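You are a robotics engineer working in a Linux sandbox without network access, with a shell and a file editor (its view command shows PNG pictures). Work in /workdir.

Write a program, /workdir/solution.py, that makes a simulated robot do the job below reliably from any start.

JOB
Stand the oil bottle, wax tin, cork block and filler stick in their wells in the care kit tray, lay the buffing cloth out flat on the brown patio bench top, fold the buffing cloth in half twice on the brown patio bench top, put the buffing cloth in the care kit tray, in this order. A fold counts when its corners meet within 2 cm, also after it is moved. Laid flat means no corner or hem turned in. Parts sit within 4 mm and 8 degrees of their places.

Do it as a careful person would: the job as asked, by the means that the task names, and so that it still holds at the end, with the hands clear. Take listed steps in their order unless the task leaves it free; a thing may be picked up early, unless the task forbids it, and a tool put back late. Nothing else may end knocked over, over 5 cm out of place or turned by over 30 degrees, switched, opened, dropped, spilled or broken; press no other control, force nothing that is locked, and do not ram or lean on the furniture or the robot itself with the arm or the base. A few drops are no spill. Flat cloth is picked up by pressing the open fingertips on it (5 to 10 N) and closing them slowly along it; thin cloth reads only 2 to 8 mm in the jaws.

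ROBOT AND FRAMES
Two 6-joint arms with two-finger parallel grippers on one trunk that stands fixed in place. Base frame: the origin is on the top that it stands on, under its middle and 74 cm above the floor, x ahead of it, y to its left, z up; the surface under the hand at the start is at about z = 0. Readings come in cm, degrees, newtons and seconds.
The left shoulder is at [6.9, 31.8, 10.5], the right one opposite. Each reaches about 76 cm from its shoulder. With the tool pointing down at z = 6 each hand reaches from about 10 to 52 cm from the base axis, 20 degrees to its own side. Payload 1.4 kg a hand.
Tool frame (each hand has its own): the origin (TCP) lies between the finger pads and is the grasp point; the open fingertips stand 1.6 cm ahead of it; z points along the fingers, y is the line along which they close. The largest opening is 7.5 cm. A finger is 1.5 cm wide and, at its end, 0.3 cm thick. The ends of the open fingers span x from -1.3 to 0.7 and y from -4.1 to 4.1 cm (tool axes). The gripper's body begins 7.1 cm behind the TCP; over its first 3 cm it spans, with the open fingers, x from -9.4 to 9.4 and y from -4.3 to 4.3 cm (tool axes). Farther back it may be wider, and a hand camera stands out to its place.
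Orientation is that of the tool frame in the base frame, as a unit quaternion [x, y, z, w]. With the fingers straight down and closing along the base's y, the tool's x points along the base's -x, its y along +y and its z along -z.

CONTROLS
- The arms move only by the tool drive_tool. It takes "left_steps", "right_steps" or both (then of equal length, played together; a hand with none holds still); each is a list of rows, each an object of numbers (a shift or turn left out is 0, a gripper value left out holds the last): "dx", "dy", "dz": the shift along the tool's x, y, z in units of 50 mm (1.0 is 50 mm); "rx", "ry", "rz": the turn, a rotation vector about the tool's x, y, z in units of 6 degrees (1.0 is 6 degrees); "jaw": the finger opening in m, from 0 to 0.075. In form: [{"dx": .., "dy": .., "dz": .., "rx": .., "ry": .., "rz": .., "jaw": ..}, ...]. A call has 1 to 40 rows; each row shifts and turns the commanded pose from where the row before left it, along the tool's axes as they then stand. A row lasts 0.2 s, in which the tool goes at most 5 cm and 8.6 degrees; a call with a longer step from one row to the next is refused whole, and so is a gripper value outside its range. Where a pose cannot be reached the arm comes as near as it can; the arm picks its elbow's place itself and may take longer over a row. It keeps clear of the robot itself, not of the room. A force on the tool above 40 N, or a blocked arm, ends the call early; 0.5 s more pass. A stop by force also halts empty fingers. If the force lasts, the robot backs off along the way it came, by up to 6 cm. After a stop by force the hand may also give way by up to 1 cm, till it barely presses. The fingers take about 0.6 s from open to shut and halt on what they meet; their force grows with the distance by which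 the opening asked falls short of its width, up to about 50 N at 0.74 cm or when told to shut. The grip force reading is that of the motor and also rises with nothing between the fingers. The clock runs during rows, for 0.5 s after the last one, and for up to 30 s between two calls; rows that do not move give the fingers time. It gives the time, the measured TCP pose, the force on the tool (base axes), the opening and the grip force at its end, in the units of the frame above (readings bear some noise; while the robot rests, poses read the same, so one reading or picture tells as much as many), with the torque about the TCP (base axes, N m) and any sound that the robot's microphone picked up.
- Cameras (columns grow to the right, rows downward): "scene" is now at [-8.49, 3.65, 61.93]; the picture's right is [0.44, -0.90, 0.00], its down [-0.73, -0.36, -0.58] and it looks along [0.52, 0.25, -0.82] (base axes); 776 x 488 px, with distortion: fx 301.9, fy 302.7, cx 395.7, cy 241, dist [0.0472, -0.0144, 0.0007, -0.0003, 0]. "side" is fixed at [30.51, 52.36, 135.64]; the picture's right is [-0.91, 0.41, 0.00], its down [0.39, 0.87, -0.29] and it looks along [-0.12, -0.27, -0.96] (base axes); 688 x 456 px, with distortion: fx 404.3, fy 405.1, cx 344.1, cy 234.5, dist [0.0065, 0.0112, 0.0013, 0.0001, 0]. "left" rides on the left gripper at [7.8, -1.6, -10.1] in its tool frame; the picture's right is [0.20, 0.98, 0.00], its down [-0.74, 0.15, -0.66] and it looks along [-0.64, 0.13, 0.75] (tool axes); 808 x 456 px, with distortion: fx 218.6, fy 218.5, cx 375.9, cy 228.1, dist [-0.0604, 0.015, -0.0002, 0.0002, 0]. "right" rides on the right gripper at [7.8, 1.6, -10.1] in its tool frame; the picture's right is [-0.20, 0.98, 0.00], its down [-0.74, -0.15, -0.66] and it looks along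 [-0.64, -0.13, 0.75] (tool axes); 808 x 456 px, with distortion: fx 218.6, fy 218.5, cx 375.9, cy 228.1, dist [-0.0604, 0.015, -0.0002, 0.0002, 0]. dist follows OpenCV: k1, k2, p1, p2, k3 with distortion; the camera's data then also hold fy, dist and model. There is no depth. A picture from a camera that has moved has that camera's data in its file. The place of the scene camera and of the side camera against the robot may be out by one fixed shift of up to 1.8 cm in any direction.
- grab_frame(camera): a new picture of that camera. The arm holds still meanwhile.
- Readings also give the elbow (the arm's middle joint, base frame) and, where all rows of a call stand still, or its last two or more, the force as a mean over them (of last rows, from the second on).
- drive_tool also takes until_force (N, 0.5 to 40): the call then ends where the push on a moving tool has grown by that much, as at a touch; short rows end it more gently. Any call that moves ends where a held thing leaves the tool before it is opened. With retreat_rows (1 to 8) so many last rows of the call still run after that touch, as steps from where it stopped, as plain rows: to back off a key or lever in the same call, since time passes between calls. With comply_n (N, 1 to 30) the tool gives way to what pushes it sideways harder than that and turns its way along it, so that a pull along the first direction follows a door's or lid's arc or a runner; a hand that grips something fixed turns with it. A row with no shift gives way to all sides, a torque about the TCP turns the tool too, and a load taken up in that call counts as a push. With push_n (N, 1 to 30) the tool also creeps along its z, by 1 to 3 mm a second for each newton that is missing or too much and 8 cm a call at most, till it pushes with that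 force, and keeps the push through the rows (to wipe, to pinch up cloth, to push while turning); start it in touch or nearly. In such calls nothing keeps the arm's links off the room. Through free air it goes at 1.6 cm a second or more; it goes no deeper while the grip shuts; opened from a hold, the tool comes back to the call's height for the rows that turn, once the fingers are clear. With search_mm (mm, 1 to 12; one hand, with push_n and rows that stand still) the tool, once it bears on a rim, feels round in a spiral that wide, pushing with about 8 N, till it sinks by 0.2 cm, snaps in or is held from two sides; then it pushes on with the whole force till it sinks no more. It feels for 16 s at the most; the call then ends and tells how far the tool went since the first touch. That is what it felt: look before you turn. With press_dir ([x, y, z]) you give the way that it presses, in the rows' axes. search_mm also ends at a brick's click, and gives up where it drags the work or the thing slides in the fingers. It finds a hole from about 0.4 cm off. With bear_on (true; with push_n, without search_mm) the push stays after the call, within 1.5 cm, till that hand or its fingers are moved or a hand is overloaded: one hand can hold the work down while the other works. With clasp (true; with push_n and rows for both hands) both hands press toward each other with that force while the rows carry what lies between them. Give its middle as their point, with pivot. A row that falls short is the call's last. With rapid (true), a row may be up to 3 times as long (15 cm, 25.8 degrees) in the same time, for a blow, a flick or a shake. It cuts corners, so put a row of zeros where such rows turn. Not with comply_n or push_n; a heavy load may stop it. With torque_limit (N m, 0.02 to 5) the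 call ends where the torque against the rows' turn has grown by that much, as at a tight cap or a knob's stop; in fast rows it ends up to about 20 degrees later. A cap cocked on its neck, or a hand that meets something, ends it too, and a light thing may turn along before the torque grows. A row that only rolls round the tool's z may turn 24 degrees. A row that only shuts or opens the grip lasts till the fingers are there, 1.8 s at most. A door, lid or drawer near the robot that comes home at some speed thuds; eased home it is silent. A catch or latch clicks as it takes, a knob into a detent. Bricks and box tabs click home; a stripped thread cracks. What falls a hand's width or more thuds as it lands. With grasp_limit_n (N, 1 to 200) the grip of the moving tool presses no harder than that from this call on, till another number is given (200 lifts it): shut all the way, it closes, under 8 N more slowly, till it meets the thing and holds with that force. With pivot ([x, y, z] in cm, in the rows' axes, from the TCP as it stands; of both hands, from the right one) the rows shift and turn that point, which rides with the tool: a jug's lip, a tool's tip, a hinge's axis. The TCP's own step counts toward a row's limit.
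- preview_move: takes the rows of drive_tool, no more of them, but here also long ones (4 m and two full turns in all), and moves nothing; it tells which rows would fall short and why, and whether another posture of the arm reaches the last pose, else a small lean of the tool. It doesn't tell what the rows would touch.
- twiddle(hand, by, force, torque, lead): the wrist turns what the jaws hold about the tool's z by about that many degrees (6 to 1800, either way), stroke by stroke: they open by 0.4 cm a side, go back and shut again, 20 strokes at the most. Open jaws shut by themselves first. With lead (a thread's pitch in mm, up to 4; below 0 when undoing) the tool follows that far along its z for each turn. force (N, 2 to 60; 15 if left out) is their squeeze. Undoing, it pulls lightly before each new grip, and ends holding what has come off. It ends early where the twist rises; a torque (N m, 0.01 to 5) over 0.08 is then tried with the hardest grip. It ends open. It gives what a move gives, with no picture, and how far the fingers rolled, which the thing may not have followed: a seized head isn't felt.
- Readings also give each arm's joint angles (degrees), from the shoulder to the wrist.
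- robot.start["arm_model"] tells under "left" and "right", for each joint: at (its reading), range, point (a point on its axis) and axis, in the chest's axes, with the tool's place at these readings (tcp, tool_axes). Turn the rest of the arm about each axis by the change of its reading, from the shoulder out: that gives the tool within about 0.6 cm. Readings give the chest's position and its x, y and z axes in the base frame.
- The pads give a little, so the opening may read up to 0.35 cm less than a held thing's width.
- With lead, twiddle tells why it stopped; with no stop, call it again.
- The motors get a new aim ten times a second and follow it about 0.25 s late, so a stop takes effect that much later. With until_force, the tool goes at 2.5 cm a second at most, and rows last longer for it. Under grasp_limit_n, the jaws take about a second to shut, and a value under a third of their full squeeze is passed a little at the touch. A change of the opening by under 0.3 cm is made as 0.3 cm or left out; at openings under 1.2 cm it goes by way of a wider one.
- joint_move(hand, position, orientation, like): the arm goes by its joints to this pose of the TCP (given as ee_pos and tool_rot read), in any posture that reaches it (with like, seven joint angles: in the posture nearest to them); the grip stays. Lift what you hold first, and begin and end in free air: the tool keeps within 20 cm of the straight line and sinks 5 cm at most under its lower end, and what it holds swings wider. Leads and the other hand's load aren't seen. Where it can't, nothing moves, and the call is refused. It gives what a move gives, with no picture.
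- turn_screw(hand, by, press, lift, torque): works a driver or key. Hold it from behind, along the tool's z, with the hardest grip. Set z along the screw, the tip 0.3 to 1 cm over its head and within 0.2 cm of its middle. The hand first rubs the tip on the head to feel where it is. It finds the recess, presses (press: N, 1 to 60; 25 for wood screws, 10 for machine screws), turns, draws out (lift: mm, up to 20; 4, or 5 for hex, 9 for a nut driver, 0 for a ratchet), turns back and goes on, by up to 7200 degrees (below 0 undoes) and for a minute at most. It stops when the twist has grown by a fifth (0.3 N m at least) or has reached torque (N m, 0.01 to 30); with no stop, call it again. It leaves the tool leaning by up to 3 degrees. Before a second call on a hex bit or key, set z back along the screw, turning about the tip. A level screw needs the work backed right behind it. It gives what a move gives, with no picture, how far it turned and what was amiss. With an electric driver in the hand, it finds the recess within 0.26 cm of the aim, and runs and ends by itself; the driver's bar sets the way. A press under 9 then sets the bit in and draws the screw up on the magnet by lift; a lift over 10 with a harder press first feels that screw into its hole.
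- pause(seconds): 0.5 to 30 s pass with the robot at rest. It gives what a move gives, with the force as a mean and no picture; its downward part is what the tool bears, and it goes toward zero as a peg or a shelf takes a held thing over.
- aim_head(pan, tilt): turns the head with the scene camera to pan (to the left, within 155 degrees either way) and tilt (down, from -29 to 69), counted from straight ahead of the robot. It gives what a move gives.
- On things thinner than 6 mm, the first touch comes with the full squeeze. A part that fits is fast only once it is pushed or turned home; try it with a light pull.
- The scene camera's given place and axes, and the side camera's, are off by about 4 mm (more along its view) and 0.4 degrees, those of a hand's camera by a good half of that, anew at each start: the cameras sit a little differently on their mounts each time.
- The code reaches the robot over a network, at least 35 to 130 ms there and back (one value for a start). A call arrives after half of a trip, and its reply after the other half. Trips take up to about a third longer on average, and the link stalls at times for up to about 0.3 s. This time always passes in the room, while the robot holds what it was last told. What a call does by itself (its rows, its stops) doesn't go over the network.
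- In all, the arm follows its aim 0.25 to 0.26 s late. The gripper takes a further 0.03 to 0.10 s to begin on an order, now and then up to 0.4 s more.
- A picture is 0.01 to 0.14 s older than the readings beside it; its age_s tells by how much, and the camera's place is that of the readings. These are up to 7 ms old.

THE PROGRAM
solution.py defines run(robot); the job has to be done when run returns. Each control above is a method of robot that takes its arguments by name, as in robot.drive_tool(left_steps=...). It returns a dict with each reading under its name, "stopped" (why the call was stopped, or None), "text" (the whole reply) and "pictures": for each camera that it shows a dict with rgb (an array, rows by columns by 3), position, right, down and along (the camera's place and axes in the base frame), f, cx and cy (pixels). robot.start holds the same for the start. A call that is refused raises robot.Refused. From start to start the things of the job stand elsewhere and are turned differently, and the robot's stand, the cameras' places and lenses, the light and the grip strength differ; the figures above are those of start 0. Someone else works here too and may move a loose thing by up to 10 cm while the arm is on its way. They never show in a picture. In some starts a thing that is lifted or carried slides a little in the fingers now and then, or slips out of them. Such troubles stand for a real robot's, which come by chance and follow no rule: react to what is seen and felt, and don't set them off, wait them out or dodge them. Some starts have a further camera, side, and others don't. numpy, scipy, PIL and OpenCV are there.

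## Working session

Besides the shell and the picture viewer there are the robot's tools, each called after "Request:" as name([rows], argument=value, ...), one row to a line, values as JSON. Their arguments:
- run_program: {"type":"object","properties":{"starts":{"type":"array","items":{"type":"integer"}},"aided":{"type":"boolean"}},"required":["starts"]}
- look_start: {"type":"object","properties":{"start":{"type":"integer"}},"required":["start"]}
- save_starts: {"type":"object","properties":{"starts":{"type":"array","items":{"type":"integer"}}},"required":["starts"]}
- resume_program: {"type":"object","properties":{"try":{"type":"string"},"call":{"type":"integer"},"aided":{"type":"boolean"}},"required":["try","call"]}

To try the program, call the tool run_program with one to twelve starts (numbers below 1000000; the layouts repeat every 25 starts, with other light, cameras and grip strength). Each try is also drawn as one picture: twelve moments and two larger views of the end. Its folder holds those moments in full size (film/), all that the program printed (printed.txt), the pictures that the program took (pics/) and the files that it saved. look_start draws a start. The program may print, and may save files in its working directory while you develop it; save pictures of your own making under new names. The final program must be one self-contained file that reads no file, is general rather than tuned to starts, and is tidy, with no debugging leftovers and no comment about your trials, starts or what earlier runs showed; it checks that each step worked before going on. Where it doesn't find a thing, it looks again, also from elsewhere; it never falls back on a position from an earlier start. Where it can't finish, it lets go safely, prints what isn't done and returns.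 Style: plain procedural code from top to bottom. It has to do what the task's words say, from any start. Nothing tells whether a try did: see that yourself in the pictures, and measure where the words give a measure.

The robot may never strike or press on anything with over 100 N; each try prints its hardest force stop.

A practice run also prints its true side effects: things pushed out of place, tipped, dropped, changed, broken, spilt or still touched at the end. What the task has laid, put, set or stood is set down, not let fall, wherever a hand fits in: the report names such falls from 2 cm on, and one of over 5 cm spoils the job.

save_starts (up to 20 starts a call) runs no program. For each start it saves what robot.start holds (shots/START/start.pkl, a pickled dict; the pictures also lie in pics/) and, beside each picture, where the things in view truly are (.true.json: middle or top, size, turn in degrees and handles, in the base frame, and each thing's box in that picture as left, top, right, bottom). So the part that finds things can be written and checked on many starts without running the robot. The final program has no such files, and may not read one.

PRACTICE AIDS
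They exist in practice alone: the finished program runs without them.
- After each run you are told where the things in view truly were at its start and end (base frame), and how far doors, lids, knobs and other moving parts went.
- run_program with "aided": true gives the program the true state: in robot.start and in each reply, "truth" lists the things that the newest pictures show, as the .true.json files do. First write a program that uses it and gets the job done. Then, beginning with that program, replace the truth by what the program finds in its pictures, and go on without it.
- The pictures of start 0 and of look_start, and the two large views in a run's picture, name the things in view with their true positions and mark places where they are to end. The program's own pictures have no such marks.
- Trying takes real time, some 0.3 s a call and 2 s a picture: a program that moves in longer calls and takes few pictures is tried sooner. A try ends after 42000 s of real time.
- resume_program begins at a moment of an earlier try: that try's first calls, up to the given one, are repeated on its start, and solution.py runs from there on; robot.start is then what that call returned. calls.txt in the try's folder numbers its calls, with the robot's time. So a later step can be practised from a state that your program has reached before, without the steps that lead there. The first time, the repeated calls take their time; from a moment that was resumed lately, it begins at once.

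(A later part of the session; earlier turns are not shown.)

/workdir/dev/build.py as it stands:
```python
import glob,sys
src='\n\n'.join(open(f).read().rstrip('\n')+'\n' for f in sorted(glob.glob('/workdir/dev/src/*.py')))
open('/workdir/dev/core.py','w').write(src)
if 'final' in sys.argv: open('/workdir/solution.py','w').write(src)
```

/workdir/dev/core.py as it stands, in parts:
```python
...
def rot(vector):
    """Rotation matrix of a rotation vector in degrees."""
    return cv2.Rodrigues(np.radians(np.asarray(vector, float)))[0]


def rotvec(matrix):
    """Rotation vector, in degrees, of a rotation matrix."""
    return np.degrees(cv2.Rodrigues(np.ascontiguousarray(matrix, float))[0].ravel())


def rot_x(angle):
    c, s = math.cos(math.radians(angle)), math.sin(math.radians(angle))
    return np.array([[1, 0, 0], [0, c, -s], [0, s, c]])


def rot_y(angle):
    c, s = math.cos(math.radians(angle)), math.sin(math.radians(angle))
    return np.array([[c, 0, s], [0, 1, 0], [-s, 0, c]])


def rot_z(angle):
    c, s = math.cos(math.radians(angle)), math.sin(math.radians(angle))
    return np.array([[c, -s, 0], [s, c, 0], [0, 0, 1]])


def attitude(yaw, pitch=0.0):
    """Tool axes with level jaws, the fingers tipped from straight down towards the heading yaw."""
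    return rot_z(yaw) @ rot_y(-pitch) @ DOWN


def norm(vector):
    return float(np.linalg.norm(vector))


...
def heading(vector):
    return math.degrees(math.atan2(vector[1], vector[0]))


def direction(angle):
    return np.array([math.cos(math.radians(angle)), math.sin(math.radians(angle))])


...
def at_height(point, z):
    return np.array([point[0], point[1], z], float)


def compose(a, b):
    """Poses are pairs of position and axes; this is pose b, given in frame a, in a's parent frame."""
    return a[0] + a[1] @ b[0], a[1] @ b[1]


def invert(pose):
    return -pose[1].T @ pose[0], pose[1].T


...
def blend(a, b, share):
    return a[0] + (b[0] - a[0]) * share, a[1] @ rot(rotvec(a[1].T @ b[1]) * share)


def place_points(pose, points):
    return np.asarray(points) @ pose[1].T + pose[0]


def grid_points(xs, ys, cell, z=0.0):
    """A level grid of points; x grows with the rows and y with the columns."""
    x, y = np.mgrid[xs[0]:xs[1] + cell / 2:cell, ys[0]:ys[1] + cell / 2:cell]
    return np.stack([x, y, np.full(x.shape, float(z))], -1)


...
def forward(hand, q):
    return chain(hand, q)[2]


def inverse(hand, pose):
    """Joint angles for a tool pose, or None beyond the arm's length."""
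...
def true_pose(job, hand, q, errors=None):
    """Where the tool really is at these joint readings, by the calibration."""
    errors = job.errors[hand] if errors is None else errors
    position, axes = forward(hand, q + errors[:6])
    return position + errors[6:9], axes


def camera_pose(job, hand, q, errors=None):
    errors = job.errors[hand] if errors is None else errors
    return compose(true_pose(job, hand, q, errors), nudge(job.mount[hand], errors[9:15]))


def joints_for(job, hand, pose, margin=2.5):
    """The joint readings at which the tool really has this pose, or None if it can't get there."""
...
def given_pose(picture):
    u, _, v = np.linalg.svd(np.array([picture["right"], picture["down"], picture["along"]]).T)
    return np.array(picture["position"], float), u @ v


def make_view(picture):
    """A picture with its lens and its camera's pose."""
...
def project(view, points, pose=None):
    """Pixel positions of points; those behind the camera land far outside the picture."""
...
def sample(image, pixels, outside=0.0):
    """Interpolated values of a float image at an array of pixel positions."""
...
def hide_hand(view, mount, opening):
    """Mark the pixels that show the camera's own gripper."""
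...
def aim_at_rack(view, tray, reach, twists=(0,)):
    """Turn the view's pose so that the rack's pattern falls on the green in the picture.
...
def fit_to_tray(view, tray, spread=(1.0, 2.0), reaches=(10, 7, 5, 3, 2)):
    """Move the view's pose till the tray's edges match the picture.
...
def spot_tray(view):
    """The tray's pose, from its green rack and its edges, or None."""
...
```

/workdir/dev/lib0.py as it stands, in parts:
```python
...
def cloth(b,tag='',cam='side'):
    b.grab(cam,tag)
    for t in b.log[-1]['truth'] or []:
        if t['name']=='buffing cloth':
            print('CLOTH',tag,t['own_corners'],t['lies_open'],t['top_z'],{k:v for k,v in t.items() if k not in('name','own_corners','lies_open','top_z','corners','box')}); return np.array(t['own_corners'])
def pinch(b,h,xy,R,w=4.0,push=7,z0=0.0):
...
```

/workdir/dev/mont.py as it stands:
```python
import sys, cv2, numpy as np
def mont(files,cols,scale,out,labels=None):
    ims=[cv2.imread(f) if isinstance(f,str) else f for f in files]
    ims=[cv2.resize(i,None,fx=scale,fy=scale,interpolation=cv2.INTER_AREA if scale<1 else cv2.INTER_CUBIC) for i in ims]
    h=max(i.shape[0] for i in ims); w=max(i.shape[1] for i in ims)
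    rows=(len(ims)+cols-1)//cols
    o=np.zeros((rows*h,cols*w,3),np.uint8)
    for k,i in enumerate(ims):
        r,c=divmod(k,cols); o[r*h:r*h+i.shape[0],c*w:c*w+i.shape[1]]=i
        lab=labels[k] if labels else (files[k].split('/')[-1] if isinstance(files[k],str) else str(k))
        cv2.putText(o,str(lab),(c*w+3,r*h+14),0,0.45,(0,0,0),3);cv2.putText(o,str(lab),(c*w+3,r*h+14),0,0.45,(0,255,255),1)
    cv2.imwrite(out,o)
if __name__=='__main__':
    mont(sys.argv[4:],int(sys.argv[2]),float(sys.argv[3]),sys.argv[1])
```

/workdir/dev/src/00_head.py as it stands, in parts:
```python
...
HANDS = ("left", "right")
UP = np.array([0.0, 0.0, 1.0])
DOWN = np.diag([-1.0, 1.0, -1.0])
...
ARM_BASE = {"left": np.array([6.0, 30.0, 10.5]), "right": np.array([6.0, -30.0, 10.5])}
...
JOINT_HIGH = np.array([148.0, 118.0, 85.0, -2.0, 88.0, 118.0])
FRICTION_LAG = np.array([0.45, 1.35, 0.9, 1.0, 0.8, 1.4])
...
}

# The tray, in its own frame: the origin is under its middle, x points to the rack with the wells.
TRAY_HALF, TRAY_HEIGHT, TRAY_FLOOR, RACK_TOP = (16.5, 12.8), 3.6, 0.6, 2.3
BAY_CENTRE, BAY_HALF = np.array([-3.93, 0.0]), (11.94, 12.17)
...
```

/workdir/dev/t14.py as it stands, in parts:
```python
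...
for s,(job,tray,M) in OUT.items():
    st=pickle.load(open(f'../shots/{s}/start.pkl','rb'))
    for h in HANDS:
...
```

```bash
cd /workdir/dev; cat > src/40_motion.py <<'E'
# --------------------------------------------------------------------------- moving


class Trouble(Exception):
    """A step didn't go as planned; its text says how."""


def read_pose(reading, hand):
    return np.array(reading[hand + "_ee_pos"], float), Rotation.from_quat(reading[hand + "_tool_rot"]).as_matrix()


def note(job, reading):
    """Keep the readings of a reply."""
    job.reading = reading
    for hand, side in zip(HANDS, (-1, 1)):
        j = reading[hand + "_joint angles"]
        job.q[hand] = np.array([side * j[0], j[1], j[3] - 90, j[4] - 90, -side * (j[5] - 90), -side * j[6]])


def tool(job, hand):
    return true_pose(job, hand, job.q[hand])


def width(job, hand):
    return job.reading[hand + "_width"]


def reachable(job, hand, pose):
    return joints_for(job, hand, pose) is not None


def resume_command(job, hand):
    """Command the arm to where it is, after a call that left its commanded pose unknown."""
    job.command[hand] = position, axes = forward(hand, job.q[hand])
    try:
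        note(job, job.robot.joint_move(hand=hand, position=position.tolist(), like=job.reading[hand + "_joint angles"],
                                       orientation=Rotation.from_matrix(axes).as_quat().tolist()))
    except job.robot.Refused:
        pass


def row_between(a, b):
    shift, turn = a[1].T @ (b[0] - a[0]) / 5, rotvec(a[1].T @ b[1]) / 6
    return dict(zip(("dx", "dy", "dz", "rx", "ry", "rz"), np.r_[shift, turn].tolist()))


def steps_between(a, b, step, turn):
    return max(norm(b[0] - a[0]) / step, norm(rotvec(a[1].T @ b[1])) / turn)


def send(job, commands, jaws=None, **options):
    """Play equally long lists of commanded poses, splitting the steps that are too long for a row."""
    rows = {hand: [] for hand in commands}
    for poses in zip(*commands.values()):
        pieces = 1 + int(max(steps_between(job.command[hand], pose, 4.8, 8.3) for hand, pose in zip(commands, poses)))
        for hand, pose in zip(commands, poses):
            between = [blend(job.command[hand], pose, k / pieces) for k in range(pieces + 1)]
            rows[hand] += [row_between(a, b) for a, b in zip(between, between[1:])]
            job.command[hand] = pose
    for hand, opening in (jaws or {}).items():
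        rows[hand][0]["jaw"] = min(opening, 7.5) / 100
    for first in range(0, len(next(iter(rows.values()))), 40):
        note(job, job.robot.drive_tool(**{hand + "_steps": rows[hand][first:first + 40] for hand in rows}, **options))
        if job.reading["stopped"]:
            reason = job.reading["stopped"]
            for hand in rows:
                resume_command(job, hand)
            raise Trouble(f"the move was stopped ({reason})")


def follow(job, paths, jaws=None, **options):
    """Take the joints through equally long paths, each command leading by the joint's friction."""
    commands = {}
    for hand, path in paths.items():
        previous, commanded = job.q[hand], inverse(hand, job.command[hand])
        lead = np.zeros(6) if commanded is None else np.clip(commanded - previous, -FRICTION_LAG, FRICTION_LAG)
        commands[hand] = []
        for q in path:
            moves = np.abs(q - previous) > 0.04
            lead, previous = np.where(moves, np.sign(q - previous) * FRICTION_LAG, lead), np.where(moves, q, previous)
            commands[hand].append(forward(hand, q + lead))
    send(job, commands, jaws, **options)


def eased(length):
    """Shares of a way of so many full steps, with shorter steps at both ends."""
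    speeds = np.r_[0.35, 0.7, np.ones(max(0, math.ceil(length - 1.8))), 0.6, 0.3] if length > 1 else np.ones(2)
    return np.cumsum(speeds) / speeds.sum()


def must_reach(job, hand, pose):
    q = joints_for(job, hand, pose, 0.5)
    if q is None:
        raise Trouble(f"the {hand} hand can't reach {pose[0].round(1)}")
    return q


def glide(job, routes, step=2.5, jaws=None):
    """Move the hands in straight lines through their routes' poses, in step with each other."""
    routes = {hand: [tool(job, hand), *route] for hand, route in routes.items()}
    legs = np.max([[steps_between(a, b, step, 6) + 1e-6 for a, b in zip(route, route[1:])] for route in routes.values()], axis=0)
    marks = np.interp(eased(legs.sum()) * legs.sum(), np.r_[0, np.cumsum(legs)], np.arange(len(legs) + 1))
    places = [(min(int(mark), len(legs) - 1), mark) for mark in marks]
    follow(job, {hand: [must_reach(job, hand, blend(route[leg], route[leg + 1], mark - leg)) for leg, mark in places]
                 for hand, route in routes.items()}, jaws)


def swing(job, goals, step=3.5, jaws=None):
    """Move the hands to these poses by turning each joint evenly."""
    turns = {hand: must_reach(job, hand, pose) - job.q[hand] for hand, pose in goals.items()}
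    length = 0.0
    for hand, turn in turns.items():
        poses = [forward(hand, job.q[hand] + turn * share) for share in np.linspace(0, 1, 6)]
        length = max(length, 5 * max(steps_between(a, b, step, 7) for a, b in zip(poses, poses[1:])))
    follow(job, {hand: [job.q[hand] + turn * share for share in eased(length)] for hand, turn in turns.items()}, jaws)


def set_jaws(job, openings, **options):
    """Open or shut the fingers of still hands through these lists of openings."""
    note(job, job.robot.drive_tool(**{hand + "_steps": [{"jaw": min(opening, 7.5) / 100} for opening in steps]
                                      for hand, steps in openings.items()}, **options))


def bearing(hand, point):
    return heading(point[:2] - ARM_BASE[hand][:2])


def easy_pose(job, hand, point, roll=0.0, pitch=0.0):
    """The tool at a point, tipped outward by that pitch or as much more as it takes to get there."""
    for tip in np.arange(pitch, 100, 2.5):
        pose = np.asarray(point, float), rot_z(bearing(hand, point)) @ rot_y(-tip) @ rot_z(roll) @ DOWN
        if joints_for(job, hand, pose, 5) is not None:
            return pose
    raise Trouble(f"the {hand} hand can't reach {np.round(point, 1)}")


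def rest_pose(job, hand):
    """Raised and turned outward, clear of the work and of the scene camera's view of it."""
    angle = 60 if hand == "left" else -70
    return easy_pose(job, hand, at_height(ARM_BASE[hand][:2] + 30 * direction(angle), 24), pitch=30)
E
cat > src/50_looking.py <<'E'
# --------------------------------------------------------------------------- looking and calibrating


def look(job, camera):
    """A new picture, with its camera's pose corrected by the calibration."""
    view = make_view(job.robot.grab_frame(camera=camera)["pictures"][camera])
    if camera in HANDS:
        q = inverse(camera, compose(view.given, invert(job.mount[camera])))
        view.q = job.q[camera] = job.q[camera] if q is None else q
        view.pose = camera_pose(job, camera, view.q)
        hide_hand(view, job.mount[camera], width(job, camera))
    else:
        view.pose = view.given[0] + job.scene_error[:3], view.given[1] @ rot(job.scene_error[3:])
    return view


def look_towards(job, point):
    """A picture of the scene camera with the head turned to a point."""
    offset = at_height(point, 0) - job.head
    aim = np.array([heading(offset), min(65.0, math.degrees(math.atan2(-offset[2], norm(offset[:2]))))])
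    if norm(aim - job.reading["head pan, tilt"]) > 4:
        note(job, job.robot.aim_head(pan=float(aim[0]), tilt=float(aim[1])))
    return look(job, "scene")


def calibrate_scene(job, view):
    """Correct the scene camera's pose by a view of it that has been fitted to the tray."""
    job.scene_error = np.r_[view.pose[0] - view.given[0], rotvec(view.given[1].T @ view.pose[1])]


def calibrate_arm(job, hand, match=None):
    """Fit the arm's errors to all its camera's sightings of the tray, this match being the newest."""
    if match:
        keep = slice(None, None, 1 + len(match.points) // 70)
        lens = SimpleNamespace(focal=match.view.focal, centre=match.view.centre, dist=match.view.dist)
        job.sightings[hand].append((lens, match.view.q, place_points(job.tray, match.points[keep]),
                                    match.pixels[keep], match.across[keep]))
    home = np.array([0.0, 26.0, -16.0, -10.0, 0.0, 0.0])

    def misfit(errors):
        drift = true_pose(job, hand, home, errors)[0] - forward(hand, home)[0]
        return np.concatenate([errors / ERROR_SPREAD, drift / job.drift_spread] + [
            ((project(lens, points, camera_pose(job, hand, q, errors)) - pixels) * across).sum(1) / 1.2
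            for lens, q, points, pixels, across in job.sightings[hand]])

    job.errors[hand] = least_squares(misfit, job.errors[hand], loss="soft_l1", f_scale=2, max_nfev=12).x
    return true_pose(job, hand, home)[0] - forward(hand, home)[0]


def sight_tray(job, hand):
    """Take a picture with a hand's camera and, if it shows the tray well, learn from it."""
    view = look(job, hand)
    expected = view.pose
    if not job.sightings[hand]:
        aim_at_rack(view, job.tray, 45, range(-9, 10, 3))
    match = fit_to_tray(view, job.tray)
    if match and len(match.points) > 150:
        calibrate_arm(job, hand, match)
    else:
        view.pose, match = expected, None
    return view, match


def calibrate(job):
    """Find the tray, and learn from views of it how far the arms' and cameras' readings are out."""
    for point in ((38, 8), (35, -25), (30, 40), (38, 8)):
        view = look_towards(job, point)
        job.tray = spot_tray(view)
        if job.tray:
            break
    else:
        raise Trouble("the tray isn't in sight")
    for hand in HANDS:
        for offset, pitch, side, roll in CALIBRATION_VIEWS[hand]:
            point = job.tray[0] + offset
            pose = point, rot_z(bearing(hand, point)) @ rot_y(-pitch) @ rot_x(side) @ rot_z(roll) @ DOWN
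            if reachable(job, hand, pose):
                swing(job, {hand: pose})
                note(job, job.robot.pause(seconds=0.5))
                sight_tray(job, hand)
        swing(job, {hand: rest_pose(job, hand)})
        if len(job.sightings[hand]) < 3:
            raise Trouble(f"the {hand} hand's camera doesn't find the tray")
        if hand == "left":
            shift = at_height(calibrate_arm(job, hand), 0)
            job.tray, job.drift_spread = (job.tray[0] - shift, job.tray[1]), 0.25
            job.sightings[hand] = [(lens, q, points - shift, *rest) for lens, q, points, *rest in job.sightings[hand]]
            job.errors[hand][6:9] -= shift
            view.pose = view.pose[0] - shift, view.pose[1]
            fit_to_tray(view, job.tray, (0.4, 0.5), (4, 3, 2))
            calibrate_scene(job, view)


def begin(robot):
    """The job's state, as the start gives it."""
    start = robot.start
    job = SimpleNamespace(
        robot=robot, q={}, command={hand: read_pose(start, hand) for hand in HANDS}, tray=None,
        head=np.array(start["pictures"]["scene"]["position"], float), scene_error=np.zeros(6), drift_spread=3.0,
        errors={hand: np.zeros(15) for hand in HANDS}, sightings={hand: [] for hand in HANDS},
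        mount={hand: compose(invert(read_pose(start, hand)), given_pose(start["pictures"][hand])) for hand in HANDS})
    note(job, start)
    return job


def rise_clear(job):
    """Take both hands straight up, then to their rests."""
    routes = {}
    for hand in HANDS:
        position, axes = tool(job, hand)
        routes[hand] = [(position + 2.5 * UP, axes), easy_pose(job, hand, position + 12 * UP)]
    glide(job, routes)
    swing(job, {hand: rest_pose(job, hand) for hand in HANDS})
E
python3 - <<'E'
s=open('/workdir/dev/src/00_head.py').read()
s=s.replace('''
# The tray, in its own''','''# How far out an arm may be: its joints' zeros, its base's place, and its camera's place and aim.
ERROR_SPREAD = np.array([1.5, 1.5, 2.0, 2.5, 2.5, 4.0] + [2.0] * 3 + [0.15] * 3 + [0.3] * 3)
# Tool poses from which a hand's camera sees the tray: offset from the tray, pitch, side tilt and roll.
CALIBRATION_VIEWS = {
    "left": (((0, 4, 20), 22, 0, 0), ((12, -4, 19), 27, 0, 0), ((8, 8, 19), 22, 0, -40),
             ((-2, -12, 20), 25, 0, 50), ((-6, 0, 18), 15, 20, 0)),
    "right": (((0, -14, 22), 35, 0, 0), ((-10, -14, 20), 22, 0, 0), ((-12, -8, 22), 30, 0, -40),
              ((6, -20, 20), 27, 0, 50), ((6, -24, 24), 35, 30, 40)),
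}

# The tray, in its own''')
open('/workdir/dev/src/00_head.py','w').write(s)
E
python3 build.py
cat > dbg.py <<'E'
"""dev helpers: truth, logging"""
import os,pickle,time,core
from core import *
np.set_printoptions(precision=2,suppress=True,linewidth=200)
def start_no(): return int(os.getcwd().split('start')[-1])
LOGF=None
def log(*a):
    global LOGF
    if LOGF is None: LOGF=open('log.txt','w')
    print(*a,file=LOGF,flush=True)
class Spy:
    """wraps robot: remembers truth, keeps pictures"""
    def __init__(s,robot): s.r=robot; s.start=robot.start; s.Refused=robot.Refused; s.truth={t['name']:t for t in robot.start.get('truth') or []}; s.n=0; s.pics=[]; s.calls=0; s.t0=time.time()
    def __getattr__(s,name):
        f=getattr(s.r,name)
        def g(**kw):
            r=f(**kw); s.calls+=1
            if name=='grab_frame':
                s.n+=1; s.truth.update({t['name']:t for t in r.get('truth') or []}); s.seen=[t['name'] for t in r.get('truth') or []]
            elif r.get('stopped'): log('STOPPED',name,r['stopped'])
            return r
        return g
_look=core.look
def look(job,camera,tag=''):
    v=_look(job,camera); v.cam=camera; v.tag=tag; v.truth=dict(job.robot.truth); v.reading={k:x for k,x in job.reading.items() if k not in('pictures','text','truth','arm_model')}; v.arms={h:job.q[h].copy() for h in HANDS}
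    job.robot.pics.append(v); return v
core.look=look
def dump(job):
    for v in job.robot.pics:
        v.png=cv2.imencode('.png',v.rgb)[1]; v.rgb=None; v.hidden=np.packbits(v.hidden)
    pickle.dump((SimpleNamespace(**{k:v for k,v in vars(job).items() if k!='robot'}),job.robot.pics),open('views.pkl','wb'))
def load(run):
    job,V=pickle.load(open(f'/workdir/runs/{run}/views.pkl','rb'))
    for v in V:
        v.rgb=cv2.imdecode(v.png,1); v.hidden=np.unpackbits(v.hidden)[:v.rgb[:,:,0].size].reshape(v.rgb.shape[:2])>0
    return job,V
def keep(job,name): pickle.dump(SimpleNamespace(**{k:v for k,v in vars(job).items() if k not in('robot','reading')}),open(f'job_{name}.pkl','wb')); log('KEEP',name,'calls',job.robot.calls,'t',job.reading['time'])
def restore(robot,run,name):
    job=pickle.load(open(f'/workdir/runs/{run}/job_{name}.pkl','rb')); job.robot=robot; note(job,robot.start); return job
def miss(job,hand,pose):
    p,R=tool(job,hand); return p-pose[0],rotvec(R@pose[1].T)
E
cat > ../solution.py <<'E'
import sys; sys.path.insert(0,'/workdir/dev')
from dbg import *
def run(robot):
    job=begin(Spy(robot))
    try:
        rise_clear(job); calibrate(job); keep(job,'cal')
        t=job.robot.truth['care kit tray']; log('tray',job.tray[0],heading(job.tray[1][:,0]),t.get('centre'),t.get('top'),'scene',job.scene_error)
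        for h in HANDS: log(h,len(job.sightings[h]),job.errors[h])
        rng=np.random.default_rng(1)
        for h,c in (('right',(35,-35,14)),):
            for k in range(6):
                pose=easy_pose(job,h,c+rng.uniform(-6,6,3)*[1,1,.3],rng.uniform(-30,30),15); swing(job,{h:pose}); log('swing',*miss(job,h,pose))
                pose=(pose[0]-5*UP,pose[1]); glide(job,{h:[pose]},1.5); log(' glide',*miss(job,h,pose))
                for i in range(2):
                    follow(job,{h:[must_reach(job,h,pose)]*2}); log('  again',*miss(job,h,pose))
    finally: dump(job)
E
```

```text
(no output)
```

Request:
run_program(starts=[3,12,20], aided=true)

```text
start 3: the program ran to its end; ended at 98 s after 60 calls; force stops 0; side effects: none; picture: runs/011_start3/film.png
truly, at the start (base frame, cm): worktop oil bottle middle [55.5, 34.7, 5.2], turned 19.0 degrees; wax tin middle [54.6, 17.0, 1.9], turned 84.0 degrees; cork block middle [43.9, -9.1, 1.9], turned 10.0 degrees; filler stick middle [51.9, 7.6, 3.4], turned 30.0 degrees; buffing cloth middle [12.0, 70.8, 2.0], its own corners [[25.5, 74.9, 0.3], [13.2, 75.7, 0.1], [1.7, 78.3, 0.1], [7.1, 63.5, 0.3]], 24% lying open; brown patio bench top top [27.0, -10.0, 0.0], turned -90.0 degrees; care kit tray top [28.6, 22.0, 0.6], turned -90.0 degrees; care kit tray middle [32.5, 22.0, 1.8], turned 90.0 degrees; care kit carton middle [4.5, -56.0, 5.5], turned 96.0 degrees
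truly, at the end (base frame, cm): worktop oil bottle middle [55.5, 34.7, 5.2], turned 19.0 degrees; wax tin middle [54.6, 17.0, 1.9], turned 84.0 degrees; cork block middle [43.9, -9.1, 1.9], turned 10.0 degrees; filler stick middle [51.9, 7.6, 3.4], turned 30.0 degrees; buffing cloth middle [12.0, 70.8, 2.0], its own corners [[25.5, 74.9, 0.3], [13.2, 75.7, 0.1], [1.7, 78.3, 0.1], [7.1, 63.5, 0.3]], 24% lying open; brown patio bench top top [27.0, -10.0, 0.0], turned -90.0 degrees; care kit tray top [28.6, 22.0, 0.6], turned -90.0 degrees; care kit carton middle [4.5, -56.0, 5.5], turned 96.0 degrees

start 12: the program ran to its end; ended at 94 s after 60 calls; force stops 0; side effects: none; picture: runs/011_start12/film.png
truly, at the start (base frame, cm): worktop oil bottle middle [54.3, 3.3, 5.2], turned -174.0 degrees; wax tin middle [45.8, -11.7, 1.9], turned -175.0 degrees; cork block middle [49.3, 11.5, 1.9], turned -15.0 degrees; filler stick middle [39.9, -10.2, 3.4], turned -111.0 degrees; buffing cloth middle [0.2, 52.2, 2.1], its own corners [[12.3, 54.7, 0.1], [0.3, 57.3, 0.1], [-11.4, 57.5, 0.1], [-6.1, 43.8, 0.2]], 21% lying open; brown patio bench top top [22.0, -20.0, 0.0], turned -90.0 degrees; care kit tray top [23.6, 12.0, 0.6], turned -90.0 degrees; care kit tray middle [27.5, 12.0, 1.8], turned 90.0 degrees
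truly, at the end (base frame, cm): worktop oil bottle middle [54.3, 3.3, 5.2], turned -174.0 degrees; wax tin middle [45.8, -11.7, 1.9], turned -175.0 degrees; cork block middle [49.3, 11.5, 1.9], turned -15.0 degrees; filler stick middle [39.9, -10.2, 3.4], turned -111.0 degrees; buffing cloth middle [0.2, 52.2, 2.1], its own corners [[12.3, 54.7, 0.1], [0.3, 57.3, 0.1], [-11.4, 57.5, 0.1], [-6.1, 43.8, 0.2]], 21% lying open; brown patio bench top top [22.0, -20.0, 0.0], turned -90.0 degrees; care kit tray top [23.6, 12.0, 0.6], turned -90.0 degrees

start 20: the program crashed; ended at 0 s after 0 calls; force stops 0; side effects: none; picture: runs/011_start20/film.png
truly, at the start (base frame, cm): worktop oil bottle middle [54.9, 27.0, 5.2], turned 121.0 degrees; wax tin middle [54.9, 17.5, 1.9], turned 81.0 degrees; cork block middle [48.0, -3.4, 1.9], turned -108.0 degrees; filler stick middle [48.5, 38.5, 3.4], turned -23.0 degrees; buffing cloth middle [6.5, 66.5, 2.2], its own corners [[18.7, 67.6, 0.4], [6.1, 70.8, 0.1], [-6.8, 70.0, 0.1], [5.2, 55.6, 0.1]], 20% lying open; brown patio bench top top [27.0, -10.0, 0.0], turned -90.0 degrees; care kit tray top [28.6, 22.0, 0.6], turned -90.0 degrees; care kit tray middle [32.5, 22.0, 1.8], turned 90.0 degrees; care kit carton middle [4.5, -56.0, 5.5], turned 96.0 degrees
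truly, at the end (base frame, cm): worktop oil bottle middle [54.9, 27.0, 5.2], turned 121.0 degrees; wax tin middle [54.9, 17.5, 1.9], turned 81.0 degrees; cork block middle [48.0, -3.4, 1.9], turned -108.0 degrees; filler stick middle [48.5, 38.5, 3.4], turned -23.0 degrees; buffing cloth middle [6.5, 66.5, 2.2], its own corners [[18.7, 67.6, 0.4], [6.1, 70.8, 0.1], [-6.8, 70.0, 0.1], [5.2, 55.6, 0.1]], 20% lying open; brown patio bench top top [27.0, -10.0, 0.0], turned -90.0 degrees; care kit tray top [28.6, 22.0, 0.6], turned -90.0 degrees; care kit tray middle [32.5, 22.0, 1.8], turned 90.0 degrees; care kit carton middle [4.5, -56.0, 5.5], turned 96.0 degrees
Traceback (most recent call last):
  File "solution.py", line 6, in run
    rise_clear(job); calibrate(job); keep(job,'cal')
    ~~~~~~~~~~^^^^^
  File "/workdir/dev/core.py", line 711, in rise_clear
    glide(job, routes)
    ~~~~~^^^^^^^^^^^^^
  File "/workdir/dev/core.py", line 561, in glide
    follow(job, {hand: [must_reach(job, hand, blend(route[leg], route[leg + 1], mark - leg)) for leg, mark in places]
                        ~~~~~~~~~~^^^^^^^^^^^^^^^^^^^^^^^^^^^^^^^^^^^^^^^^^^^^^^^^^^^^^^^^^^
  File "/workdir/dev/core.py", line 551, in must_reach
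    raise Trouble(f"the {hand} hand can't reach {pose[0].round(1)}")
core.Trouble: the right hand can't reach [ 39.8 -29.4  14.7]
```

```bash
cd /workdir; cat runs/011_start3/log.txt; head -5 runs/011_start12/log.txt; tail -12 runs/011_start12/log.txt; head -30 runs/011_start3/calls.txt | cut -c1-120
```

```text
KEEP cal calls 36 t 60.1
tray [32.47 22.09  0.  ] -0.11490059827906153 [32.5, 22.0, 1.8] None scene [-1.01  1.4   0.41 -0.1   0.02 -0.06]
left 5 [ 0.22  0.29 -3.5   3.73 -1.53  8.05  0.18  0.93 -1.51  0.07 -0.17 -0.24 -0.21 -0.47  0.08]
right 5 [ 0.67  0.09  0.34 -0.53 -2.45  0.53 -0.51  0.49 -0.16  0.02 -0.04 -0.72  0.41 -0.51  0.05]
swing [ 0.1  -0.06 -0.29] [-0.17  0.57  0.47]
 glide [-0.06  0.05 -0.25] [-0.29  0.75 -0.39]
  again [ 0.1  -0.09  0.24] [-0.03 -0.62  0.49]
  again [-0.2   0.07 -0.35] [-0.19  1.05 -0.47]
swing [-0.24  0.16 -0.08] [ 0.1   0.27 -0.22]
 glide [-0.09 -0.   -0.22] [0.14 0.67 0.6 ]
  again [ 0.04 -0.06  0.15] [-0.23 -0.47 -0.66]
  again [-0.13 -0.01 -0.22] [0.09 0.78 0.48]
swing [-0.1  -0.11 -0.39] [-0.07  0.66  0.59]
 glide [-0.04  0.21  0.18] [ 0.22 -0.09 -0.31]
  again [-0.1  -0.15 -0.36] [0.   0.63 0.2 ]
  again [-0.17  0.26 -0.06] [ 0.39  0.38 -0.31]
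swing [-0.12  0.13  0.17] [ 0.47 -0.25 -0.38]
 glide [-0.08 -0.03 -0.22] [-0.15  0.7   0.78]
  again [-0.03 -0.12 -0.03] [-0.01 -0.11 -0.71]
  again [-0.21  0.07 -0.31] [0.02 0.99 0.71]
swing [-0.17  0.07 -0.06] [ 0.05  0.06 -0.37]
 glide [-0.15 -0.06 -0.24] [0.32 0.8  0.37]
  again [0.08 0.08 0.19] [-0.01 -0.54 -0.35]
  again [-0.32 -0.09 -0.46] [0.28 1.55 0.2 ]
swing [-0.18  0.07 -0.43] [0.05 1.09 0.45]
 glide [-0.11 -0.02 -0.32] [ 0.5   0.38 -0.94]
  again [-0.12  0.04 -0.03] [-0.35  0.25  0.69]
  again [ 0.08  0.01 -0.26] [ 0.24  0.02 -0.79]
KEEP cal calls 36 t 57.5
tray [27.51 12.19  0.  ] -0.07530851351464828 [27.5, 12.0, 1.8] None scene [-0.83 -0.77  0.82 -0.16 -0.22 -0.01]
left 5 [ 0.67  0.17 -1.24  0.94 -1.76  1.38 -0.1   0.22 -0.78 -0.05  0.05  0.   -0.51 -0.48 -0.05]
right 5 [ 0.3   0.18  1.53  1.35  0.01  1.48  0.65 -0.18  0.23 -0.06 -0.19 -0.02  0.31 -0.38  0.11]
swing [ 0.08 -0.05 -0.39] [-0.16  0.61  0.6 ]
swing [-0.05  0.1   0.19] [ 0.27 -0.36 -0.4 ]
 glide [-0.06  0.03 -0.2 ] [-0.07  0.56  0.42]
  again [ 0.01 -0.11  0.23] [ 0.   -0.95 -0.97]
  again [-0.3   0.09 -0.34] [0.09 0.85 0.66]
swing [-0.13  0.1   0.05] [-0.05 -0.04 -0.24]
 glide [-0.15 -0.06 -0.19] [0.04 0.65 0.67]
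  again [0.11 0.   0.34] [-0.43 -1.08  0.05]
  again [-0.24 -0.08 -0.43] [0.33 1.08 0.3 ]
swing [-0.05  0.04 -0.4 ] [0.16 0.81 0.02]
 glide [-0.05 -0.22 -0.3 ] [-0.2   0.48  0.47]
  again [-0.25  0.14 -0.15] [ 0.38  0.67 -0.12]
  again [-0.03 -0.19  0.09] [-0.18 -0.14 -0.01]
1 2.5 s drive_tool
2 6.1 s drive_tool
3 7.5 s aim_head
4 7.7 s grab_frame
5 11.3 s drive_tool
6 12.4 s pause
7 12.6 s grab_frame
8 14.6 s drive_tool
9 15.8 s pause
10 15.9 s grab_frame
11 17.8 s drive_tool
12 19.0 s pause
13 19.1 s grab_frame
14 22.1 s drive_tool
15 23.2 s pause
16 23.3 s grab_frame
17 26.1 s drive_tool
18 27.2 s pause
19 27.4 s grab_frame
20 31.3 s drive_tool
21 38.2 s drive_tool
22 39.3 s pause
23 39.5 s grab_frame
24 41.5 s drive_tool
25 42.6 s pause
26 42.8 s grab_frame
27 45.1 s drive_tool
28 46.2 s pause
29 46.4 s grab_frame
30 49.5 s drive_tool
```

```bash
cd /workdir/dev; python3 - <<'E'
s=open('src/40_motion.py').read()
a=s.index('def easy_pose'); b=s.index('def rest_pose')
s=s[:a]+'''def within_reach(job, hand, pose, margin=4.0):
    """The pose, with the tool tipped outward by as little as it takes for the arm to get there."""
    axis = -rot_z(bearing(hand, pose[0]))[:, 1]
    for tip in np.arange(0, 100, 1.5):
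        tipped = pose[0], rot(axis * tip) @ pose[1]
        if joints_for(job, hand, tipped, margin) is not None:
            return tipped
    raise Trouble(f"the {hand} hand can't reach {pose[0].round(1)}")


def easy_pose(job, hand, point, roll=0.0, pitch=0.0):
    """The tool at a point, tipped outward by that pitch or as much more as it takes to get there."""
    point = np.asarray(point, float)
    return within_reach(job, hand, (point, rot_z(bearing(hand, point)) @ rot_y(-pitch) @ rot_z(roll) @ DOWN))


'''+s[b:]
open('src/40_motion.py','w').write(s)
s=open('src/50_looking.py').read()
s=s.replace("routes[hand] = [(position + 2.5 * UP, axes), easy_pose(job, hand, position + 12 * UP)]","routes[hand] = [within_reach(job, hand, (position + rise * UP, axes)) for rise in (2, 5, 8, 12)]")
open('src/50_looking.py','w').write(s)
E
python3 build.py
cat > ../solution.py <<'E'
import sys; sys.path.insert(0,'/workdir/dev')
from dbg import *
def run(robot):
    job=begin(Spy(robot)); D=[]
    try:
        rise_clear(job)
        rng=np.random.default_rng(start_no())
        base={'left':inverse('left',(np.array([30,58,13.]),attitude(50,20))),'right':inverse('right',(np.array([36,-45,9.]),attitude(-25,15)))}
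        swing(job,{h:forward(h,base[h]) for h in HANDS})
        L0=FRICTION_LAG.copy()
        for k in range(120):
            big=k%4==0; gain=rng.choice([.5,.7,.85,1.0]); FRICTION_LAG[:]=L0*gain; n=rng.choice([2,4])
            before={h:job.q[h].copy() for h in HANDS}; c0={h:inverse(h,job.command[h]) for h in HANDS}
            goal={h:base[h]+rng.uniform(-4,4,6)*[1,1,1,.7,1,2] if big else job.q[h]+rng.uniform(-.8,.8,6)*(rng.random(6)<.7) for h in HANDS}
            if big: swing(job,{h:forward(h,goal[h]) for h in HANDS},1.2 if n==4 else 3)
            else:
                cm={}
                for h in HANDS:
                    d=goal[h]-job.q[h]; c1=np.where(abs(d)>.04,goal[h]+np.sign(d)*FRICTION_LAG,c0[h])
                    cm[h]=[forward(h,c0[h]+(c1-c0[h])*t) for t in ([1,1] if n==2 else [.6,.8,.93,1])]
                send(job,cm)
            mid={h:job.q[h].copy() for h in HANDS}
            note(job,robot.pause(seconds=.5))
            for h in HANDS: D.append((h=='left',big,gain,n,before[h],c0[h],goal[h],inverse(h,job.command[h]),mid[h],job.q[h].copy()))
    finally: pickle.dump(D,open('fr.pkl','wb'))
E
```

```text
(no output)
```

Request:
run_program(starts=[3,12,21])

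```text
start 3: the program ran to its end; ended at 312 s after 243 calls; force stops 0; side effects: none; picture: runs/012_start3/film.png
truly, at the start (base frame, cm): worktop oil bottle middle [55.5, 34.7, 5.2], turned 19.0 degrees; wax tin middle [54.6, 17.0, 1.9], turned 84.0 degrees; cork block middle [43.9, -9.1, 1.9], turned 10.0 degrees; filler stick middle [51.9, 7.6, 3.4], turned 30.0 degrees; buffing cloth middle [12.0, 70.8, 2.0], its own corners [[25.5, 74.9, 0.3], [13.2, 75.7, 0.1], [1.7, 78.3, 0.1], [7.1, 63.5, 0.3]], 24% lying open; brown patio bench top top [27.0, -10.0, 0.0], turned -90.0 degrees; care kit tray top [28.6, 22.0, 0.6], turned -90.0 degrees; care kit tray middle [32.5, 22.0, 1.8], turned 90.0 degrees; care kit carton middle [4.5, -56.0, 5.5], turned 96.0 degrees
truly, at the end (base frame, cm): worktop oil bottle middle [55.5, 34.7, 5.2], turned 19.0 degrees; wax tin middle [54.6, 17.0, 1.9], turned 84.0 degrees; cork block middle [43.9, -9.1, 1.9], turned 10.0 degrees; filler stick middle [51.9, 7.6, 3.4], turned 30.0 degrees; buffing cloth middle [12.0, 70.8, 2.0], its own corners [[25.5, 74.9, 0.3], [13.2, 75.7, 0.1], [1.7, 78.3, 0.1], [7.1, 63.5, 0.3]], 24% lying open; brown patio bench top top [27.0, -10.0, 0.0], turned -90.0 degrees; care kit tray top [28.6, 22.0, 0.6], turned -90.0 degrees; care kit carton middle [4.5, -56.0, 5.5], turned 96.0 degrees; care kit tray middle [32.5, 22.0, 1.8], turned 90.0 degrees

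start 12: the program ran to its end; ended at 296 s after 243 calls; force stops 0; side effects: none; picture: runs/012_start12/film.png
truly, at the start (base frame, cm): worktop oil bottle middle [54.3, 3.3, 5.2], turned -174.0 degrees; wax tin middle [45.8, -11.7, 1.9], turned -175.0 degrees; cork block middle [49.3, 11.5, 1.9], turned -15.0 degrees; filler stick middle [39.9, -10.2, 3.4], turned -111.0 degrees; buffing cloth middle [0.2, 52.2, 2.1], its own corners [[12.3, 54.7, 0.1], [0.3, 57.3, 0.1], [-11.4, 57.5, 0.1], [-6.1, 43.8, 0.2]], 21% lying open; brown patio bench top top [22.0, -20.0, 0.0], turned -90.0 degrees; care kit tray top [23.6, 12.0, 0.6], turned -90.0 degrees; care kit tray middle [27.5, 12.0, 1.8], turned 90.0 degrees
truly, at the end (base frame, cm): worktop oil bottle middle [54.3, 3.3, 5.2], turned -174.0 degrees; wax tin middle [45.8, -11.7, 1.9], turned -175.0 degrees; cork block middle [49.3, 11.5, 1.9], turned -15.0 degrees; filler stick middle [39.9, -10.2, 3.4], turned -111.0 degrees; buffing cloth middle [0.2, 52.2, 2.1], its own corners [[12.3, 54.7, 0.1], [0.3, 57.3, 0.1], [-11.4, 57.5, 0.1], [-6.1, 43.8, 0.2]], 21% lying open; brown patio bench top top [22.0, -20.0, 0.0], turned -90.0 degrees; care kit tray top [23.6, 12.0, 0.6], turned -90.0 degrees; care kit carton middle [-0.5, -66.0, 5.5], turned 96.0 degrees

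start 21: the program ran to its end; ended at 301 s after 243 calls; force stops 0; side effects: none; picture: runs/012_start21/film.png
truly, at the start (base frame, cm): worktop oil bottle middle [52.4, 38.5, 5.2], turned -26.0 degrees; wax tin middle [58.3, 8.0, 1.9], turned -71.0 degrees; cork block middle [56.2, 18.0, 1.9], turned 177.0 degrees; filler stick middle [44.3, 40.6, 3.4], turned -152.0 degrees; buffing cloth middle [3.2, 60.0, 2.0], its own corners [[16.9, 63.7, 0.3], [3.6, 64.4, 0.1], [-10.0, 63.0, -1.0], [-1.7, 50.4, 0.1]], 24% lying open; brown patio bench top top [27.0, -15.0, 0.0], turned -90.0 degrees; care kit tray top [28.6, 17.0, 0.6], turned -90.0 degrees; care kit tray middle [32.5, 17.0, 1.8], turned 90.0 degrees
truly, at the end (base frame, cm): worktop oil bottle middle [52.4, 38.5, 5.2], turned -26.0 degrees; wax tin middle [58.3, 8.0, 1.9], turned -71.0 degrees; cork block middle [56.2, 18.0, 1.9], turned 177.0 degrees; filler stick middle [44.3, 40.6, 3.4], turned -152.0 degrees; buffing cloth middle [3.2, 60.0, 2.0], its own corners [[16.9, 63.7, 0.3], [3.6, 64.4, 0.1], [-10.0, 63.0, -1.0], [-1.7, 50.4, 0.1]], 24% lying open; brown patio bench top top [27.0, -15.0, 0.0], turned -90.0 degrees; care kit tray top [28.6, 17.0, 0.6], turned -90.0 degrees; care kit carton middle [4.5, -61.0, 5.5], turned 96.0 degrees; care kit tray middle [32.5, 17.0, 1.8], turned 90.0 degrees
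```

```bash
cd /workdir/dev; cat > t15.py <<'E'
import pickle,numpy as np
np.set_printoptions(precision=2,suppress=True,linewidth=200)
A=[]
for s in (3,12,21):
    D=pickle.load(open(f'../runs/012_start{s}/fr.pkl','rb'))
    X=[np.array(c) for c in zip(*D)]; left,big,gain,n,before,c0,goal,cmd,mid,end=X; A.append(X)
    for h in (1,0):
        o=[]
        for sg in (1,-1):
            m=((left==h)&big)[:,None]&((end-before)*sg>1)
            o+=[np.array([((cmd-end)[m[:,j],j]).mean() for j in range(6)]),np.array([((cmd-end)[m[:,j],j]).std() for j in range(6)])]
        print(s,h,'big +',o[0],o[1],'-',o[2],o[3])
left,big,gain,n,before,c0,goal,cmd,mid,end=[np.concatenate(c) for c in zip(*A)]
for nn in (2,4):
  for b in (1,0):
    m=((n==nn)&(big==b))[:,None]&(abs(end-before)>(1 if b else .15)); lag=(cmd-end)*np.sign(end-before)
    print('n',nn,'big',b,np.array([lag[m[:,j],j].mean() for j in range(6)]),np.array([lag[m[:,j],j].std() for j in range(6)]),'creep',np.array([((end-mid)*np.sign(end-before))[m[:,j],j].mean() for j in range(6)]))
# small moves: movement against push (cmd-before)
for j in range(6):
    push=abs(cmd-before)[~big,j]; mv=((end-before)*np.sign(cmd-before))[~big,j]
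    bins=np.arange(0.1,2.3,.2)
    print(j,' '.join(f'{b+.1:.1f}:{mv[(push>b)&(push<=b+.2)].mean():.2f}±{mv[(push>b)&(push<=b+.2)].std():.2f}' for b in bins if ((push>b)&(push<=b+.2)).sum()>4))
E
python3 t15.py
```

```text
3 1 big + [0.54 1.05 0.91 0.68 0.54 0.79] [0.08 0.13 0.14 0.15 0.16 0.12] - [-0.3  -1.4  -1.18 -1.03 -0.92 -0.73] [0.08 0.16 0.16 0.19 0.18 0.17]
3 0 big + [0.3  0.97 0.93 0.56 0.85 0.71] [0.08 0.12 0.18 0.1  0.14 0.13] - [-0.42 -1.25 -0.98 -0.97 -0.55 -0.69] [0.08 0.09 0.16 0.18 0.12 0.12]
12 1 big + [0.45 1.01 0.62 1.1  0.48 0.74] [0.1  0.21 0.27 0.2  0.09 0.14] - [-0.33 -1.4  -1.2  -0.98 -0.71 -0.94] [0.1  0.17 0.22 0.15 0.14 0.12]
12 0 big + [0.42 0.86 1.14 0.55 0.94 0.79] [0.09 0.16 0.16 0.18 0.09 0.11] - [-0.41 -1.42 -0.82 -1.04 -0.8  -0.82] [0.1  0.14 0.25 0.21 0.11 0.11]
21 1 big + [0.63 1.03 0.83 0.5  0.82 0.62] [0.09 0.1  0.16 0.19 0.14 0.17] - [-0.33 -1.36 -0.99 -1.04 -0.79 -0.89] [0.12 0.15 0.22 0.23 0.11 0.16]
21 0 big + [0.32 1.01 0.58 0.9  0.86 0.77] [0.14 0.13 0.22 0.17 0.14 0.15] - [-0.41 -1.18 -1.34 -0.62 -0.8  -0.46] [0.08 0.16 0.21 0.17 0.19 0.15]
n 2 big 1 [0.4  1.17 0.96 0.88 0.74 0.74] [0.14 0.23 0.31 0.3  0.2  0.19] creep [0.02 0.03 0.06 0.11 0.14 0.24]
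n 2 big 0 [0.32 1.04 0.76 0.71 0.66 0.76] [0.14 0.23 0.28 0.28 0.17 0.18] creep [0.01 0.03 0.04 0.04 0.03 0.06]
n 4 big 1 [0.41 1.17 0.99 0.79 0.75 0.76] [0.13 0.25 0.29 0.24 0.19 0.17] creep [0.02 0.04 0.05 0.07 0.07 0.14]
n 4 big 0 [0.35 1.09 0.78 0.71 0.67 0.73] [0.14 0.2  0.22 0.25 0.18 0.19] creep [0.02 0.03 0.03 0.04 0.02 0.04]
0 0.2:0.02±0.07 0.4:0.09±0.11 0.6:0.24±0.14 0.8:0.41±0.13 1.0:0.57±0.12 1.2:0.78±0.16
1 0.6:0.04±0.08 0.8:0.03±0.05 1.0:0.07±0.10 1.2:0.13±0.13 1.4:0.22±0.18 1.6:0.37±0.25 1.8:0.63±0.21 2.0:0.88±0.26
2 0.2:-0.06±0.07 0.4:0.06±0.12 0.6:0.05±0.09 0.8:0.09±0.10 1.0:0.14±0.16 1.2:0.29±0.23 1.4:0.40±0.27 1.6:0.55±0.31
3 0.2:-0.01±0.03 0.4:0.07±0.11 0.6:0.08±0.13 0.8:0.11±0.15 1.0:0.24±0.21 1.2:0.37±0.25 1.4:0.55±0.27 1.6:0.67±0.27 1.8:0.98±0.31
4 0.4:0.01±0.08 0.6:0.06±0.10 0.8:0.14±0.12 1.0:0.27±0.14 1.2:0.43±0.16 1.4:0.65±0.16 1.6:0.82±0.15
5 0.4:0.03±0.06 0.6:0.04±0.06 0.8:0.11±0.13 1.0:0.27±0.17 1.2:0.40±0.18 1.4:0.63±0.21 1.6:0.85±0.18 1.8:1.00±0.17 2.0:1.16±0.18 2.2:1.30±0.19
```

```bash
cd /workdir/dev; python3 - <<'E'
s=open('src/00_head.py').read()
s=s.replace("[0.45, 1.35, 0.9, 1.0, 0.8, 1.4]","[0.37, 1.12, 0.86, 0.78, 0.7, 0.74]")
open('src/00_head.py','w').write(s)
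s=open('src/40_motion.py').read()
a=s.index('def follow'); b=s.index('def eased')
s=s[:a]+'''def follow(job, paths, jaws=None, **options):
    """Take the joints through equally long paths, each command leading by the joint's friction."""
    commands = {}
    for hand, path in paths.items():
        previous, commanded = job.q[hand], inverse(hand, job.command[hand])
        lead = 0 if commanded is None else np.clip(commanded - previous - job.sag[hand], -FRICTION_LAG, FRICTION_LAG)
        commands[hand] = []
        for q in path:
            moves = np.abs(q - previous) > 0.04
            lead, previous = np.where(moves, np.sign(q - previous) * FRICTION_LAG, lead), np.where(moves, q, previous)
            commands[hand].append(forward(hand, q + lead + job.sag[hand]))
    send(job, commands, jaws, **options)


'''+s[b:]
s=s.replace('''for hand, turn in turns.items()}, jaws)

''','''for hand, turn in turns.items()}, jaws)
    for hand, turn in turns.items():
        short = must_reach(job, hand, goals[hand]) - job.q[hand]
        job.sag[hand] = job.sag[hand] + 0.25 * np.clip(short, -0.5, 0.5) * (np.abs(turn) > 2)

''')
s=s.replace('"""Move the hands to these poses by turning each joint evenly."""','"""Move the hands through free air by turning each joint evenly, and learn how far the joints sag."""')
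open('src/40_motion.py','w').write(s)
s=open('src/50_looking.py').read()
s=s.replace("errors={hand: np.zeros(15) for hand in HANDS}, sightings={hand: [] for hand in HANDS},","errors={hand: np.zeros(15) for hand in HANDS}, sag={hand: np.zeros(6) for hand in HANDS},\n        sightings={hand: [] for hand in HANDS},")
open('src/50_looking.py','w').write(s)
E
python3 build.py
cat > t16.py <<'E'
from core import *
import pickle,json
from mont import mont
ims=[];lab=[]
for s in (0,3,12,20,21,5,9,14):
    d=pickle.load(open(f'../shots/{s}/start.pkl','rb'))
    for cam in ('scene','side'):
        v=make_view(d['pictures'][cam]); import glob
        t=[t for f in glob.glob(f'../shots/{s}/pics/*side.true.json') for t in (lambda j:j if isinstance(j,list) else j.get('things',j))(json.load(open(f))) if t['name']=='buffing cloth'][0]
        C=np.array(t['own_corners']); c=C.mean(0)
        G=grid_points((c[0]-18,c[0]+18),(c[1]-18,c[1]+18),.18,1)[::-1,::-1]
        im=sample(v.rgb.astype(np.float32),project(v,G)).astype(np.uint8)[:,:,::-1].copy()
        for k,p in enumerate(C): cv2.putText(im,str(k),(int((c[1]+18-p[1])/.18),int((c[0]+18-p[0])/.18)),0,.4,(0,0,255),1)
        ims.append(im); lab.append(f'{s} {cam}')
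mont(ims,8,1,'m1.png',lab)
E
python3 t16.py
```

```text
(no output)
```

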